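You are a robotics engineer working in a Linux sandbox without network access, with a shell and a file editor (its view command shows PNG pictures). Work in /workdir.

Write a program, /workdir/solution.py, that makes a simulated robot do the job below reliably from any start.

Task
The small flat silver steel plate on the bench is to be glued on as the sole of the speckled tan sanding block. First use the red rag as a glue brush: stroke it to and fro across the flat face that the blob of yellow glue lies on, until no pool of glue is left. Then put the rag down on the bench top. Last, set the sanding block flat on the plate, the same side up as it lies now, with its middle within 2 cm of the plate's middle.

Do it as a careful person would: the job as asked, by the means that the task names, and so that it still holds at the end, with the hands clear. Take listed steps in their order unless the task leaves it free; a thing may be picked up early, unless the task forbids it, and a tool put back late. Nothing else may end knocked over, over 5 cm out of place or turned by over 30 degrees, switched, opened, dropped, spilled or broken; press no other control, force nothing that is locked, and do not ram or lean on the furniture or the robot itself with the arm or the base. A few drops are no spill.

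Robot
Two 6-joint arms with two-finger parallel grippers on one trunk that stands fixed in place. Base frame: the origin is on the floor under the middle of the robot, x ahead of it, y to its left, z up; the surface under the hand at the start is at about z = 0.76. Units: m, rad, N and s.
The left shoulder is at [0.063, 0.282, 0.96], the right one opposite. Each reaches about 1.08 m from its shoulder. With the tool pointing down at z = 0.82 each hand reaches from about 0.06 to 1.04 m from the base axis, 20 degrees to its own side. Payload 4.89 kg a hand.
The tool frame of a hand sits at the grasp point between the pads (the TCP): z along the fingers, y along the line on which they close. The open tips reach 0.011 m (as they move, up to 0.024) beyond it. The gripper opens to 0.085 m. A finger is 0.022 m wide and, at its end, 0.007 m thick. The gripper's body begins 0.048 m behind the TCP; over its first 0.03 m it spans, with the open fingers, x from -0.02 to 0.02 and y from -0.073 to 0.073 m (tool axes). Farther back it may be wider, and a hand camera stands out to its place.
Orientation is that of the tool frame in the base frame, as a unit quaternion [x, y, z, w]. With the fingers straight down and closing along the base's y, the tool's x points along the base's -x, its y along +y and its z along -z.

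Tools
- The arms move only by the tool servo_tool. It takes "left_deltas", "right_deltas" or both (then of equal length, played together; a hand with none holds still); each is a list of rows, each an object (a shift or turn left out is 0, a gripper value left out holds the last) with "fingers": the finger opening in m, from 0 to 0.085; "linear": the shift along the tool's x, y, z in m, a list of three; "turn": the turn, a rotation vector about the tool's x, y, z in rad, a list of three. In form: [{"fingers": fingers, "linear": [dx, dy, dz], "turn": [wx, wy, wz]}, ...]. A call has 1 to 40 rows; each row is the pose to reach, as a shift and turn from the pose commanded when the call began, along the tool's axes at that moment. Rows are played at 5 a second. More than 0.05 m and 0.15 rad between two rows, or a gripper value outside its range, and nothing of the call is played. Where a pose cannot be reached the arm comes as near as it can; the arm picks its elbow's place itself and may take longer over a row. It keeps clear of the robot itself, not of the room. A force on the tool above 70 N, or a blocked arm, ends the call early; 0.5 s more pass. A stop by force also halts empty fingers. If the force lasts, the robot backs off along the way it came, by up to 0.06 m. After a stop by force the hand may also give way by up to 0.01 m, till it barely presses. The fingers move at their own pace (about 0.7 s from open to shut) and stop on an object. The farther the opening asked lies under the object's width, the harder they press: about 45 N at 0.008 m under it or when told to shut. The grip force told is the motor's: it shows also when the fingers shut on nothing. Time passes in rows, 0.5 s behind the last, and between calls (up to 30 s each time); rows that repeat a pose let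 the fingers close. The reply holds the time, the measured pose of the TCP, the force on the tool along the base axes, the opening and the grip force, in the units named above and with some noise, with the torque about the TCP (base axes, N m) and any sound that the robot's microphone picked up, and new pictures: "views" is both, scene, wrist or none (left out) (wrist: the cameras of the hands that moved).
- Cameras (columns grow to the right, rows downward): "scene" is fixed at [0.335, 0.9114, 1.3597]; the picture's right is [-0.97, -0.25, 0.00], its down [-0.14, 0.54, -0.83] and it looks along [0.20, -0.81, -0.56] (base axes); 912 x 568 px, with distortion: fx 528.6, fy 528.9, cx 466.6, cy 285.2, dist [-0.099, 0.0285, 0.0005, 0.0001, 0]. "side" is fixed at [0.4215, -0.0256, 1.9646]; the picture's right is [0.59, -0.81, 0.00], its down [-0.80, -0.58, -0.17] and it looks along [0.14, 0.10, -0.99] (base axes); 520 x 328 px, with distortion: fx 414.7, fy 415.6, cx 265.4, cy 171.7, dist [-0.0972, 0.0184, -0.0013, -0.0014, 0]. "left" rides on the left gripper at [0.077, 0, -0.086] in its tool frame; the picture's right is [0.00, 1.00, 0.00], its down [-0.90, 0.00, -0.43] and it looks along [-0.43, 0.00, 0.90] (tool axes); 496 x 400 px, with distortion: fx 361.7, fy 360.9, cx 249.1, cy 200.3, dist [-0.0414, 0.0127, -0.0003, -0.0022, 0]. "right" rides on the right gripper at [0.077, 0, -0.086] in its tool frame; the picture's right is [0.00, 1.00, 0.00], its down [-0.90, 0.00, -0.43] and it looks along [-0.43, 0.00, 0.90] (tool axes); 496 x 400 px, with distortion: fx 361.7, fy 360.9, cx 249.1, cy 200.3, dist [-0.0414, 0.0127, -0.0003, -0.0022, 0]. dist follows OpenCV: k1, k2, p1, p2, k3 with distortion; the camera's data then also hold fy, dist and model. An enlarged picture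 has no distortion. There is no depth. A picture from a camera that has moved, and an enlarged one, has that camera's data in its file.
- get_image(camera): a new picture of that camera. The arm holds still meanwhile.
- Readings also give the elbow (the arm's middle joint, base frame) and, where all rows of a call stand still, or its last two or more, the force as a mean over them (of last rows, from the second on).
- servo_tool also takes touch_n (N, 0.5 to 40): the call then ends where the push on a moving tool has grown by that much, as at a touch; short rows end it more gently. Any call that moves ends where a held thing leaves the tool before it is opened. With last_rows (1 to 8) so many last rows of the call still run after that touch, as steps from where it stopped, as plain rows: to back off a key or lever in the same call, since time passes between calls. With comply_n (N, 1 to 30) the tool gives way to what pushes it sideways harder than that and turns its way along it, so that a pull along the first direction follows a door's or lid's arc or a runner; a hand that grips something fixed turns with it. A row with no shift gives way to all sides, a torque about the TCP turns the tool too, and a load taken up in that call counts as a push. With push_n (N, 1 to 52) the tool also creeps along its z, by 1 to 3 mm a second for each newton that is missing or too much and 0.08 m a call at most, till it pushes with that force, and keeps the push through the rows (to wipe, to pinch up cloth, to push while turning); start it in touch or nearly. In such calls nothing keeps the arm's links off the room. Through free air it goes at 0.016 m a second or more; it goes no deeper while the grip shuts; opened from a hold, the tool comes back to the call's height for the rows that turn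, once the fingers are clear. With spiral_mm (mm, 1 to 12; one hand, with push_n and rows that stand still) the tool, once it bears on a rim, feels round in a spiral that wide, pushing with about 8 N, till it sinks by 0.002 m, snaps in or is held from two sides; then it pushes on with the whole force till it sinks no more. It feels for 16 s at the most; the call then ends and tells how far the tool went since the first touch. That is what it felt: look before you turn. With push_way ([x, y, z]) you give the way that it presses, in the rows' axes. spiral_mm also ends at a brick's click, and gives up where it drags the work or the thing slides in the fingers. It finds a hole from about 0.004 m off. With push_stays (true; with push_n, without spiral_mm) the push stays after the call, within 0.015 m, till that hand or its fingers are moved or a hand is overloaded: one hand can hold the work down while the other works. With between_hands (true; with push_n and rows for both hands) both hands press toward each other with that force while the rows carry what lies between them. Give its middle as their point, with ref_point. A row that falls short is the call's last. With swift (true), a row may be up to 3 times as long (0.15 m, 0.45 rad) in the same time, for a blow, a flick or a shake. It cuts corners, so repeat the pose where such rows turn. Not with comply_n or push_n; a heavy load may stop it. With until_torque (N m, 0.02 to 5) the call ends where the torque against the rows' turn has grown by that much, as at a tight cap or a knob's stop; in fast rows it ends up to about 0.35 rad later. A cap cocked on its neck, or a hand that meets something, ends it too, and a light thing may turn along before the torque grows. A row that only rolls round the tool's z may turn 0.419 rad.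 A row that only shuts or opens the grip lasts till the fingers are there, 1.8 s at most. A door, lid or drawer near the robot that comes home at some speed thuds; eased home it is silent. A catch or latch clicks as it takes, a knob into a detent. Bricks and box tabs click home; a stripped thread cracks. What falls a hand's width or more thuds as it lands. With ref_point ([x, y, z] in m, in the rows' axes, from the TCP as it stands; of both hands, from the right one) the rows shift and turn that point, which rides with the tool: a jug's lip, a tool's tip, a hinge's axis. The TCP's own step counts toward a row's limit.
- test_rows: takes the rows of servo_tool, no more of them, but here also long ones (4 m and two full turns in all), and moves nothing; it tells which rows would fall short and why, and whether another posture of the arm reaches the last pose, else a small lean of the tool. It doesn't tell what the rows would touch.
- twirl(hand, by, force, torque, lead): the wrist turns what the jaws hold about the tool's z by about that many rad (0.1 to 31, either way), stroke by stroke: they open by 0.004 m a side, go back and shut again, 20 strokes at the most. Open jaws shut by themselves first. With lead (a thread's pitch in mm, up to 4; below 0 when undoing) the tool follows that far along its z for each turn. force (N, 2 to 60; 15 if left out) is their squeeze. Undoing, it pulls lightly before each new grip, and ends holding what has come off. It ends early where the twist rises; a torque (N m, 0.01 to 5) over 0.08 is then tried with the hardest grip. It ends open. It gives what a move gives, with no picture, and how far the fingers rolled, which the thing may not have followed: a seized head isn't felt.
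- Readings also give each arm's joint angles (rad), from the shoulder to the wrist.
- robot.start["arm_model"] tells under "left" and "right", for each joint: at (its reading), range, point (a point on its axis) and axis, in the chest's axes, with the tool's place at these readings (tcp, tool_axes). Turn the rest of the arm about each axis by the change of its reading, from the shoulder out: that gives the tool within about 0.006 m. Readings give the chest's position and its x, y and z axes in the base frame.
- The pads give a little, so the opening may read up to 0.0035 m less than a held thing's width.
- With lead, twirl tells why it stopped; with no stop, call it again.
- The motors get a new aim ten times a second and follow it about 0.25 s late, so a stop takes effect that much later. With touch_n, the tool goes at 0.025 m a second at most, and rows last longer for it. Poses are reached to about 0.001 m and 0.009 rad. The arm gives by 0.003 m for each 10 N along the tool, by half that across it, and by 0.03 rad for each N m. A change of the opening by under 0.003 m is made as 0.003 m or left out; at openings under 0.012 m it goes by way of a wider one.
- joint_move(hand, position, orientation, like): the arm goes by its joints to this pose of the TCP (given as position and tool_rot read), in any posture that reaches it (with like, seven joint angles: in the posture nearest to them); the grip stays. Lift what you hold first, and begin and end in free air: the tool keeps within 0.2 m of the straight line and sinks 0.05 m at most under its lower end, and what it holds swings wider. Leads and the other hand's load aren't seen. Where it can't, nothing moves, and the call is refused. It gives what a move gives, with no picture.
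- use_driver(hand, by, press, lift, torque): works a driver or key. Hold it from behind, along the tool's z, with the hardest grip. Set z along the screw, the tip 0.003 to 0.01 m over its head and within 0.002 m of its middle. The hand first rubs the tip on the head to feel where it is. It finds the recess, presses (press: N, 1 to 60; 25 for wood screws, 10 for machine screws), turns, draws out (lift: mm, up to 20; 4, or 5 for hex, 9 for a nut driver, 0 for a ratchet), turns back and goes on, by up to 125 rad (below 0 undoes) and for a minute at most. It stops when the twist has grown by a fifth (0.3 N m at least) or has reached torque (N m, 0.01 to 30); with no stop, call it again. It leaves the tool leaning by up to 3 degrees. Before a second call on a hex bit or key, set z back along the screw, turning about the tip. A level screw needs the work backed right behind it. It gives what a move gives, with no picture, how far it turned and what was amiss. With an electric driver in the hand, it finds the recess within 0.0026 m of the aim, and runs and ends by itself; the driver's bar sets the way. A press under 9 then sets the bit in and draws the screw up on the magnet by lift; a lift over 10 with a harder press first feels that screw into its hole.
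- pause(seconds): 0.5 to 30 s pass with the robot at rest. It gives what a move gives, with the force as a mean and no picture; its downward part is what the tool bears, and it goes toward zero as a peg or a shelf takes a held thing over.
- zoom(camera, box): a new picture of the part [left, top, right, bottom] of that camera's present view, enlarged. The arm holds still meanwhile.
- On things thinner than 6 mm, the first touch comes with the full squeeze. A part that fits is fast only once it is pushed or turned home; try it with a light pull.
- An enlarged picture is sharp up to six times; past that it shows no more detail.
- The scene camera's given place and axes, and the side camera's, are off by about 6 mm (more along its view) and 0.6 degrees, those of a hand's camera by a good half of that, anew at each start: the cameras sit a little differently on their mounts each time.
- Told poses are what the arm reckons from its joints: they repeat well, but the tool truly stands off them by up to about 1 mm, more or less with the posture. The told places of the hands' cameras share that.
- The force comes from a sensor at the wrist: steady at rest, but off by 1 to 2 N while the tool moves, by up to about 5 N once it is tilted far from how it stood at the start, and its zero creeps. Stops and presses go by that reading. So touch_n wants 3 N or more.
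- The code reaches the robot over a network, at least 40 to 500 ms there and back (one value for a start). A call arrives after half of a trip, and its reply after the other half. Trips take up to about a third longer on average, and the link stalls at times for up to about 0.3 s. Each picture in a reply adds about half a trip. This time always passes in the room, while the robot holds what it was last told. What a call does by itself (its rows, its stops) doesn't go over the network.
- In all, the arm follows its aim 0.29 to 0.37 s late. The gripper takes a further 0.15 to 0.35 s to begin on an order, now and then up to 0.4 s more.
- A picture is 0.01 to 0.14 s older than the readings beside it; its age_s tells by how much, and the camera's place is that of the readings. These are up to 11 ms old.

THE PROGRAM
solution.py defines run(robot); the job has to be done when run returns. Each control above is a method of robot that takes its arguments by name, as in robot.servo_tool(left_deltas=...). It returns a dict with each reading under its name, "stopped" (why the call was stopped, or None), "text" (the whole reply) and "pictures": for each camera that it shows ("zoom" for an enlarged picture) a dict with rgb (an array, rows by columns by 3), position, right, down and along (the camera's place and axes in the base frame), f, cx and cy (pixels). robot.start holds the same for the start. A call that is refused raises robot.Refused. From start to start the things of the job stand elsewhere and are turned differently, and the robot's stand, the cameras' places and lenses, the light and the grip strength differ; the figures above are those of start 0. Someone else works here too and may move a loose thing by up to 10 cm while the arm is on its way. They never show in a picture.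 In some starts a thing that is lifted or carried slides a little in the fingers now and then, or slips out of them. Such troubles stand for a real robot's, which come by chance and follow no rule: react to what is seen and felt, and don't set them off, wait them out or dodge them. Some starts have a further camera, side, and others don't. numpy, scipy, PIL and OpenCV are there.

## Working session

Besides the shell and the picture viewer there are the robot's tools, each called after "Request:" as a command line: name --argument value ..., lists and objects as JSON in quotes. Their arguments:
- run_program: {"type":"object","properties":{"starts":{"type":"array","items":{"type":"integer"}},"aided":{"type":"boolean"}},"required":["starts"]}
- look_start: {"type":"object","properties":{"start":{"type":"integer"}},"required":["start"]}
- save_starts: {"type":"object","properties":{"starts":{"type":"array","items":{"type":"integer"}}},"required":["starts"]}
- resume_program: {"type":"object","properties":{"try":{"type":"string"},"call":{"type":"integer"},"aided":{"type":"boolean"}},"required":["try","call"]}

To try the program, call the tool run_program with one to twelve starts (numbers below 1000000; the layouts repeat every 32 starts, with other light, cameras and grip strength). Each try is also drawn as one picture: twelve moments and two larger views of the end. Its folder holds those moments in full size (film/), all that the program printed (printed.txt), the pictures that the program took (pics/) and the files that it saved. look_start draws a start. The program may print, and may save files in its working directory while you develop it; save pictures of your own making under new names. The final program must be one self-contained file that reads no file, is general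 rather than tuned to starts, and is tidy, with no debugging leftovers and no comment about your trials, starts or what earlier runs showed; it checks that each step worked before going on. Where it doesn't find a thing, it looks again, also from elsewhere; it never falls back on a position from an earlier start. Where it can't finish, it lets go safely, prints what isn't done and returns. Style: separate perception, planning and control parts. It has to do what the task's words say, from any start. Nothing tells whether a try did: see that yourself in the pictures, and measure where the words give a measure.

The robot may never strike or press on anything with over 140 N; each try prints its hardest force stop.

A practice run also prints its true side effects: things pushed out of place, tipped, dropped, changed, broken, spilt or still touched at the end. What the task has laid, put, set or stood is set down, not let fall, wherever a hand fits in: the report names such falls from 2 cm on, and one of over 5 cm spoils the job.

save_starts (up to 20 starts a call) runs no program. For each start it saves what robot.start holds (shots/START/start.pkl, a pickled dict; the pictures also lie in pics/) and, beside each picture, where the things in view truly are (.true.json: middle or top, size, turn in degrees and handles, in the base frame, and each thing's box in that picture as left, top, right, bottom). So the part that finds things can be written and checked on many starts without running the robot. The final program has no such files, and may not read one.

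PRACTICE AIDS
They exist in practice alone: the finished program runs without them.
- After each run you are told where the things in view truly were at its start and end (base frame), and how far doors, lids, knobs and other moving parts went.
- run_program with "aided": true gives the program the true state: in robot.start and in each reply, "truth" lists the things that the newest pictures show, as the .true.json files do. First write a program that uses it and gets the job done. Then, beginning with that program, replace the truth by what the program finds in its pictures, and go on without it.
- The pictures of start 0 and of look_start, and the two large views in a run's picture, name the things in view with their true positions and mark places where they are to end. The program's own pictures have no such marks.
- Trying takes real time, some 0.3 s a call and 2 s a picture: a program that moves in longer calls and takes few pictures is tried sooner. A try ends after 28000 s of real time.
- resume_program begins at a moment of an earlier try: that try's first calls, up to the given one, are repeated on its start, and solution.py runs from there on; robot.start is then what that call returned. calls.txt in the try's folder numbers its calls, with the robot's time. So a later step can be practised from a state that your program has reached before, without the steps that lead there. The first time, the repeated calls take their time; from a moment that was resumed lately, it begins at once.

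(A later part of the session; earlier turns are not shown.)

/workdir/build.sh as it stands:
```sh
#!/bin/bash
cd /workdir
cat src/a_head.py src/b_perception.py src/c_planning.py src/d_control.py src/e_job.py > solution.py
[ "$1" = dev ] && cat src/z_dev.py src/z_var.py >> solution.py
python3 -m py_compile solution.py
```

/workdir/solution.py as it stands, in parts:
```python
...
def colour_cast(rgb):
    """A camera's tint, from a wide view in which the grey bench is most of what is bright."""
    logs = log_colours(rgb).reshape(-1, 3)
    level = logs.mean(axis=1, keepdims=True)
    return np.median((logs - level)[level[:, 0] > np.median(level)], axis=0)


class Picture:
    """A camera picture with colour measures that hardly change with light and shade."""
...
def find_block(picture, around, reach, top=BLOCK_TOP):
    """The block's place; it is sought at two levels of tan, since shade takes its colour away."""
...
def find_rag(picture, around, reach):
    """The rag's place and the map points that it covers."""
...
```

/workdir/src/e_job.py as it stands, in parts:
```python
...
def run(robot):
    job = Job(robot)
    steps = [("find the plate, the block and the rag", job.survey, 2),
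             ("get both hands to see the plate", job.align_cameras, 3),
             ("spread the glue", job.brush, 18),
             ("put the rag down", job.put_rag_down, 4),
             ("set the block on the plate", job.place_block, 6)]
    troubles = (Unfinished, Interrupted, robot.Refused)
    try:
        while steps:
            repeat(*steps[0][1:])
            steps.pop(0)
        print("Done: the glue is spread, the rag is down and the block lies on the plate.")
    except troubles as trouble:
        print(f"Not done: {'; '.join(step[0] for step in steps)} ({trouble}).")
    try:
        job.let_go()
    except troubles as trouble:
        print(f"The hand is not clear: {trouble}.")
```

View /workdir/view/m1.png

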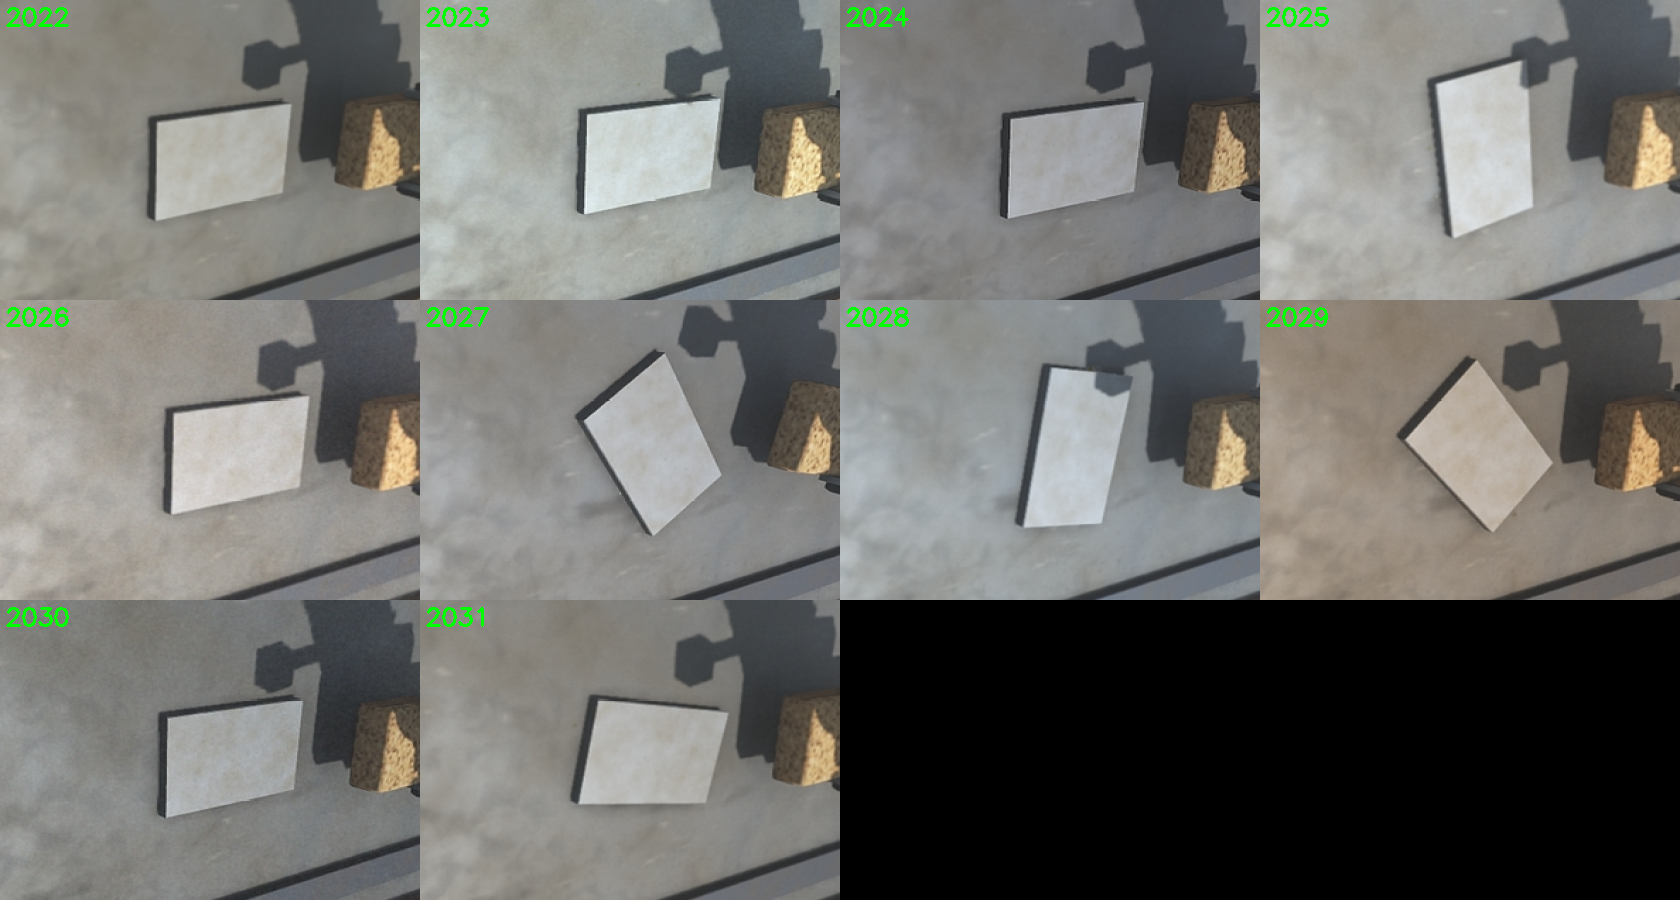

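View /workdir/view/m.png

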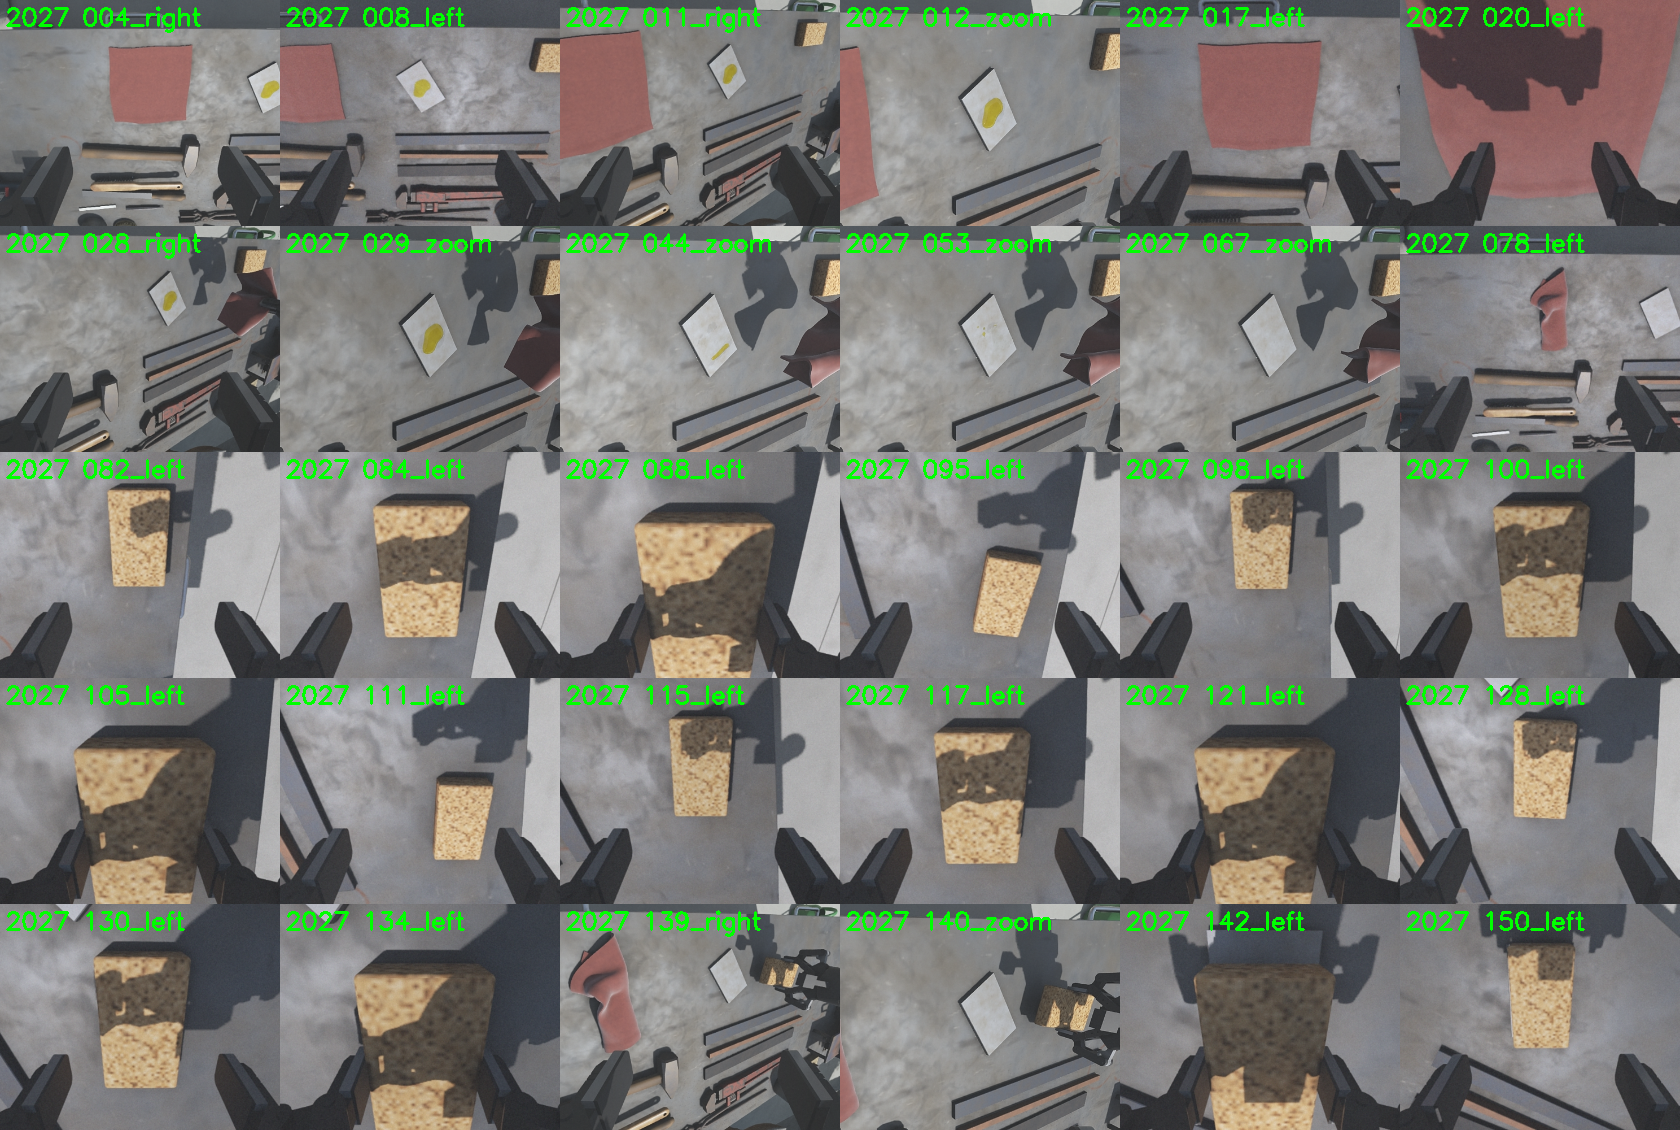

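```bash
cd /workdir && cat lg.sh; for d in runs/011_start1003 runs/012_start120 runs/012_start104; do echo == $d; n=$(grep -n "left the tool" $d/log.txt | head -1 | cut -d: -f1); sed -n "$((n-5)),$((n+2))p" $d/log.txt | cut -c1-420; done; sed -n 1,60p src/z_dev.py
```

```text
#!/bin/bash
sed 's/np.float64//g; s/Place//g; s/array//g; s/<attempt//; s/<retry//; s/<spread_glue//; s/<set_block//; s/<place_block//' runs/$1/log.txt | sed -E 's/([0-9]\.[0-9]{4})[0-9]+/\1/g' | cut -c1-${2:-190}
== runs/011_start1003
66 t=208.6 left touch_down<grip_block<pick_up_block<place_block p=[0.541, 0.5237, 0.7899] F=[0.2, -0.3, 0.0] op=0.0852 g=0.1  
67 t=211.1 left grip<grip_block<pick_up_block<place_block<retry p=[0.541, 0.5237, 0.79] F=[0.6, -0.4, 0.6] op=0.0628 g=35.9  
68 get_image left look<grip_block<pick_up_block<place_block<retry<set_block
   held [-0.001  0.   ]
69 t=213.3 left move<rise<grip_block<pick_up_block p=[0.5411, 0.5236, 0.8162] F=[-0.4, -0.9, -0.6] op=0.0628 g=35.7  
70 t=215.9 left move<travel<inspect_plate<line_block_up p=[0.593, 0.399, 0.816] F=[0.3, -0.4, 0.5] op=0.0504 g=0.0 stopped in row 8 (left hand): the held thing left the tool; the commanded pose is now the measured one 
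71 pause  move<travel<inspect_plate<line_block_up
72 t=219.7 left move<rise<pick_up_block<place_block p=[0.5929, 0.3986, 0.8344] F=[0.4, -0.7, 0.2] op=0.0852 g=0.0  
== runs/012_start120
74 t=208.5 left grip<grip_block<f<pick_up_block<place_block p=[0.5338, 0.3475, 0.7899] F=[0.2, 0.0, 1.0] op=0.0626 g=32.3  
75 get_image left look<grip_block<f<pick_up_block<place_block<repeat
   held [-0. -0.]
76 t=210.3 left move<rise<grip_block<f p=[0.5338, 0.3477, 0.8159] F=[0.1, 0.1, -0.5] op=0.0626 g=31.8  
FAULT plate_shift_staging
77 t=211.8 left move<travel<travel<inspect_plate p=[0.5555, 0.4097, 0.8165] F=[0.3, 0.1, 0.4] op=0.05 g=0.0 stopped in row 5 (left hand): the held thing left the tool; the commanded pose is now the measured one 
78 pause  move<travel<travel<inspect_plate
79 t=214.5 left move<rise<pick_up_block<place_block p=[0.5556, 0.4096, 0.835] F=[0.0, 0.0, -0.1] op=0.0853 g=0.1  
== runs/012_start104
82 t=220.8 left grip<grip_block<f<pick_up_block<place_block p=[0.7023, 0.3443, 0.7901] F=[0.9, 0.1, 0.7] op=0.0619 g=23.1  
83 get_image left look<grip_block<f<pick_up_block<place_block<repeat
   held [-0.001 -0.   ]
84 t=222.5 left move<rise<grip_block<f p=[0.7018, 0.3446, 0.8159] F=[0.3, -0.1, -0.7] op=0.0619 g=22.9  
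85 t=224.4 left move<travel<travel<inspect_plate p=[0.6315, 0.2947, 0.8151] F=[1.1, -0.3, -0.3] op=0.0577 g=1.9  
86 t=224.8 right move<travel<travel<watch p=[0.4992, -0.5273, 1.1494] F=[-0.8, 0.3, -0.3] op=0.0853 g=0.1 stopped in row 1 (left hand): the held thing left the tool; the commanded pose is now the measured one 
87 t=225.9 left move<travel<travel<inspect_plate p=[0.6317, 0.2946, 0.8164] F=[1.1, -0.1, 0.0] op=0.0504 g=0.0  
88 t=227.0 left move<rise<pick_up_block<place_block p=[0.632, 0.2947, 0.8345] F=[1.1, -0.5, 0.3] op=0.0853 g=0.0  


# ---- dev logging ----
import pickle as _pk, sys as _sys
_LOG=open('log.txt','w')
def _log(*a): print(*a,file=_LOG,flush=True)
np.set_printoptions(precision=4,suppress=True)
_run=run
class _Spy:
    def __init__(s,r): s.r=r; s.start=r.start; s.Refused=r.Refused; s.n=0
    def __getattr__(s,k):
        f=getattr(s.r,k)
        def g(**kw):
            o=f(**kw); s.n+=1
            fr=_sys._getframe(1); st=[]
            while fr and len(st)<6 and fr.f_code.co_name!='run': st.append(fr.f_code.co_name); fr=fr.f_back
            h='left' if 'left_deltas' in kw else 'right' if 'right_deltas' in kw else None
            who='<'.join(x for x in st if x not in('servo','follow'))
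            if h:
                ex=[x for x in o['text'].split('\n') if not x.startswith(('left_','right_','chest','t:','stopped in','left joints allow','right joints allow'))]
                _log(s.n,f"t={o['t']:.1f} {h} {who} p={o[h+'_position']} F={o[h+'_force']} op={o[h+'_opening']} g={o[h+'_grasp_force']}",(o['stopped'] or '')[:130].replace('the force on the tool changed by as much as was asked; the commanded pose now lies on the row','TOUCH'),ex or '')
            else:
                _log(s.n,k,kw.get('camera',''),who)
            if o.get('pictures'):
                p=dict(list(o['pictures'].values())[0]); cv2.imwrite(f"c{s.n:03d}_{st[1] if len(st)>1 else ''}_{st[2] if len(st)>2 else ''}.png",p.pop('rgb')[...,::-1])
                _pk.dump(dict(cam=p,truth=o.get('truth'),who=st,kw=kw,read={k:v for k,v in o.items() if k.startswith(('left_','right_'))}),open(f'c{s.n:03d}.pkl','wb'))
            return o
        return g
_fg=find_glue
_n=[0]
def find_glue(picture,plate):
    g=_fg(picture,plate)
    _log('   plate',plate,'like',round(plate_likeness(picture,plate),2),'glue',[(len(p),(p.mean(0)*1000).round().tolist()) for p in g])
    v=TopView(picture,plate,0.075,PLATE_TOP,0.0005); _n[0]+=1
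    cv2.imwrite(f'g{_n[0]:02d}.png',v.layer(picture.data['rgb'])[40:-40,:,::-1][::-1])
    return g
_IDS={(0.5866, 0.4383, 1.0471): 3, (0.6662, 0.4409, 1.0494): 138, (0.5658, 0.3955, 1.0194): 134, (0.5826, 0.3468, 0.9701): 108, (0.5456, 0.3293, 0.9733): 102, (0.5197, 0.3297, 1.0165): 131, (0.5435, 0.4032, 1.0054): 106, (0.5625, 0.3768, 1.0586): 23, (0.5374, 0.1606, 1.0461): 8, (0.552, 0.4427, 1.0632): 5, (0.4877, 0.3438, 0.9973): 17, (0.5949, 0.3637, 1.0209): 132, (0.6534, 0.3774, 1.0106): 26, (0.5549, 0.3056, 1.0107): 137, (0.526, 0.4754, 1.0137): 113, (0.6069, 0.2025, 1.0511): 27, (0.5875, 0.2978, 1.0713): 21, (0.6687, 0.3074, 1.0093): 9, (0.6059, 0.4844, 1.022): 2, (0.6679, 0.3176, 0.9941): 128, (0.6858, 0.4218, 1.0448): 11, (0.5068, 0.3384, 1.0737): 25, (0.7051, 0.265, 0.9672): 13, (0.5499, 0.3315, 1.0041): 112, (0.6787, 0.4206, 1.0466): 6, (0.4589, 0.4153, 1.0648): 14, (0.5833, 0.3593, 1.0474): 126, (0.5806, 0.2364, 1.0337): 19, (0.6018, 0.3168, 1.0167): 119, (0.6107, 0.443, 1.0656): 130, (0.6711, 0.4096, 1.0728): 29, (0.5874, 0.3232, 1.0595): 109, (0.6269, 0.2773, 0.9733): 100, (0.5997, 0.2574, 0.996): 30, (0.5548, 0.3202, 0.9741): 24, (0.5211, 0.2072, 1.0686): 104, (0.6691, 0.4538, 1.02): 125, (0.5759, 0.2563, 1.0442): 105, (0.6431, 0.3309, 0.9917): 117, (0.607, 0.3973, 0.9771): 118, (0.601, 0.3366, 1.042): 139, (0.5978, 0.3152, 1.0664): 136, (0.6038, 0.3078, 1.0019): 122, (0.5972, 0.2449, 1.0359): 103, (0.6753, 0.4381, 1.0652): 111, (0.5803, 0.2998, 0.9827): 120, (0.5558, 0.3532, 0.9741): 7, (0.6729, 0.2976, 1.041): 0, (0.6195, 0.3481, 1.0533): 121, (0.588, 0.3631, 1.0292): 116, (0.6149, 0.2882, 1.0124): 115, (0.679, 0.4015, 0.9864): 133, (0.5625, 0.2668, 1.0522): 31, (0.4578, 0.3792, 0.9846): 22, (0.5062, 0.3291, 0.9923): 20, (0.4971, 0.4394, 1.0628): 110, (0.4783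, 0.3804, 1.0689): 10, (0.7028, 0.2519, 0.9844): 123, (0.6663, 0.3471, 0.9825): 18, (0.5594, 0.3858, 0.9946): 124, (0.5067, 0.2404, 1.0322): 15, (0.6465, 0.4502, 1.064): 127, (0.5358, 0.5256, 0.9896): 129, (0.6924, 0.3936, 0.9833): 12, (0.602, 0.3455, 0.9993): 107, (0.5657, 0.3714, 1.0159): 16, (0.6453, 0.3692, 1.0154): 114, (0.549, 0.2528, 1.0533): 4, (0.5811, 0.3617, 1.0361): 101, (0.6207, 0.3881, 1.0371): 135, (0.5617, 0.3998, 1.0581): 1, (0.6289, 0.4769, 1.0625): 28}
_fpe=find_plate_end
def find_plate_end(picture,plate):
    r=_fpe(picture,plate); _log('   end',plate,'->',r); return r
_fhb=find_held_block
def find_held_block(picture,hand,top):
    r=_fhb(picture,hand,top); _log('   held',hand.to_local(r.xy)); return r
_fb=find_block
def find_block(picture,around,reach,top=BLOCK_TOP):
    r=_fb(picture,around,reach,top); _log('   block',r,r and round(block_sharpness(picture,r,top,.003),2)); return r
_fr=find_rag
def find_rag(picture,around,reach):
    r=_fr(picture,around,reach); _log('   rag',r and (r.xy,round(r.yaw,2),len(r.cover))); return r
_lay=Job.put_rag_down
def _put(self):
    r=_lay(self)
    if r: w=self.worker; w.travel(self.plate.xy,0.93,yaw=0.0); find_glue(w.look(),self.plate)
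    return r
Job.put_rag_down=_put
def run(robot):
    start=_IDS.get(tuple(robot.start['left_position']),-1)
    _variant(start)
    _run(_Spy(robot))
```

```bash
cd /workdir && cat > moved.py <<'E'
import glob,json,cv2,os,sys,numpy as np
import solution as S
def load(f,cast=None):
    d=json.load(open(f[:-4]+'.json')); d['rgb']=cv2.imread(f)[...,::-1].copy()
    for k in ('position','right','down','along'): d[k]=np.array(d[k])
    return S.Picture(d,S.colour_cast(d['rgb']) if cast is None else cast)
for d in sorted(x for q in sys.argv[1:] for x in glob.glob('runs/'+q)):
    s=int(d.split('start')[1])
    T={}
    for f in glob.glob(f'shots/{s%32}/pics/*.true.json'):
        for it in json.load(open(f))['things']:
            if 'centre' in it: T[it['name']]=np.array(it['centre'][:2])
    fs=sorted(glob.glob(d+'/pics/*_left.png'))[1:]
    cast=S.colour_cast(cv2.imread(fs[0])[...,::-1])
    r=S.find_rag(load(fs[2],cast),T['shop rag'],0.2)
    b=None
    for f in fs[5:6]:
        b=S.find_block(load(f,cast),T['sanding block'],0.12)
    print(s,'rag',r and np.round((r.xy-T['shop rag'])*1000),'block',b and np.round((b.xy-T['sanding block'])*1000))
E
python3 moved.py '013*' '014*' '015*'
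```

```text
2000 rag [-2. -1.] block [ 0. -1.]
2001 rag [-3.  3.] block [-3. -4.]
2002 rag [-6. -2.] block [ 0. -7.]
2003 rag [ 2. -0.] block [-1.  2.]
2004 rag [2. 0.] block [-0. 19.]
2005 rag [-1. -2.] block [ 2. -2.]
2006 rag [-5. -3.] block [ 2. -6.]
2007 rag [-1. -2.] block [1. 1.]
2008 rag [ 1. -5.] block [3. 2.]
2009 rag [-1. -2.] block [ 1. -2.]
2010 rag [1. 1.] block [-0.  1.]
2011 rag [ 3. -1.] block [0. 3.]
2012 rag [ 2. -5.] block [5. 0.]
2013 rag [-0.  3.] block [-2. -1.]
2014 rag [-1. -2.] block [ 1. -2.]
2015 rag [ 1. -3.] block [3. 1.]
2016 rag [-4.  1.] block [-2. -3.]
2017 rag [-0.  1.] block [-2. -0.]
2018 rag [ 2. -5.] block [3. 3.]
2019 rag [4. 5.] block [-4.  6.]
2020 rag [ 1. -7.] block [6. 0.]
2021 rag [-1.  4.] block [-3. -2.]
2022 rag [-2. -1.] block [-0. -2.]
2023 rag [ 3. -4.] block [3. 3.]
2024 rag [-3. -6.] block [3. 0.]
2025 rag [2. 3.] block [-2.  2.]
2026 rag [ 1. -2.] block [1. 0.]
2027 rag [1. 1.] block [-1. -0.]
2028 rag [ 0. -8.] block [ 5. -1.]
2029 rag [ 1. -0.] block [-1.  1.]
2030 rag [-0.  1.] block [-2. -0.]
2031 rag [-3.  0.] block [-1. -4.]
```

```bash
cd /workdir && cp solution.py solution_32of32.py && sed -i 's/job.brush, 18)/job.brush, 24)/; s/job.put_rag_down, 4)/job.put_rag_down, 8)/; s/job.place_block, 6)/job.place_block, 12)/' src/e_job.py && ./build.sh && diff solution_32of32.py solution.py; python3 -c "import solution"; grep -nE "open\(|pickle|imwrite|truth" solution.py; md5sum solution.py
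```

```text
835,837c835,837
<              ("spread the glue", job.brush, 18),
<              ("put the rag down", job.put_rag_down, 4),
<              ("set the block on the plate", job.place_block, 6)]
---
>              ("spread the glue", job.brush, 24),
>              ("put the rag down", job.put_rag_down, 8),
>              ("set the block on the plate", job.place_block, 12)]
b82cc268610ba49e7ebf2e96140e6c45  solution.py
```

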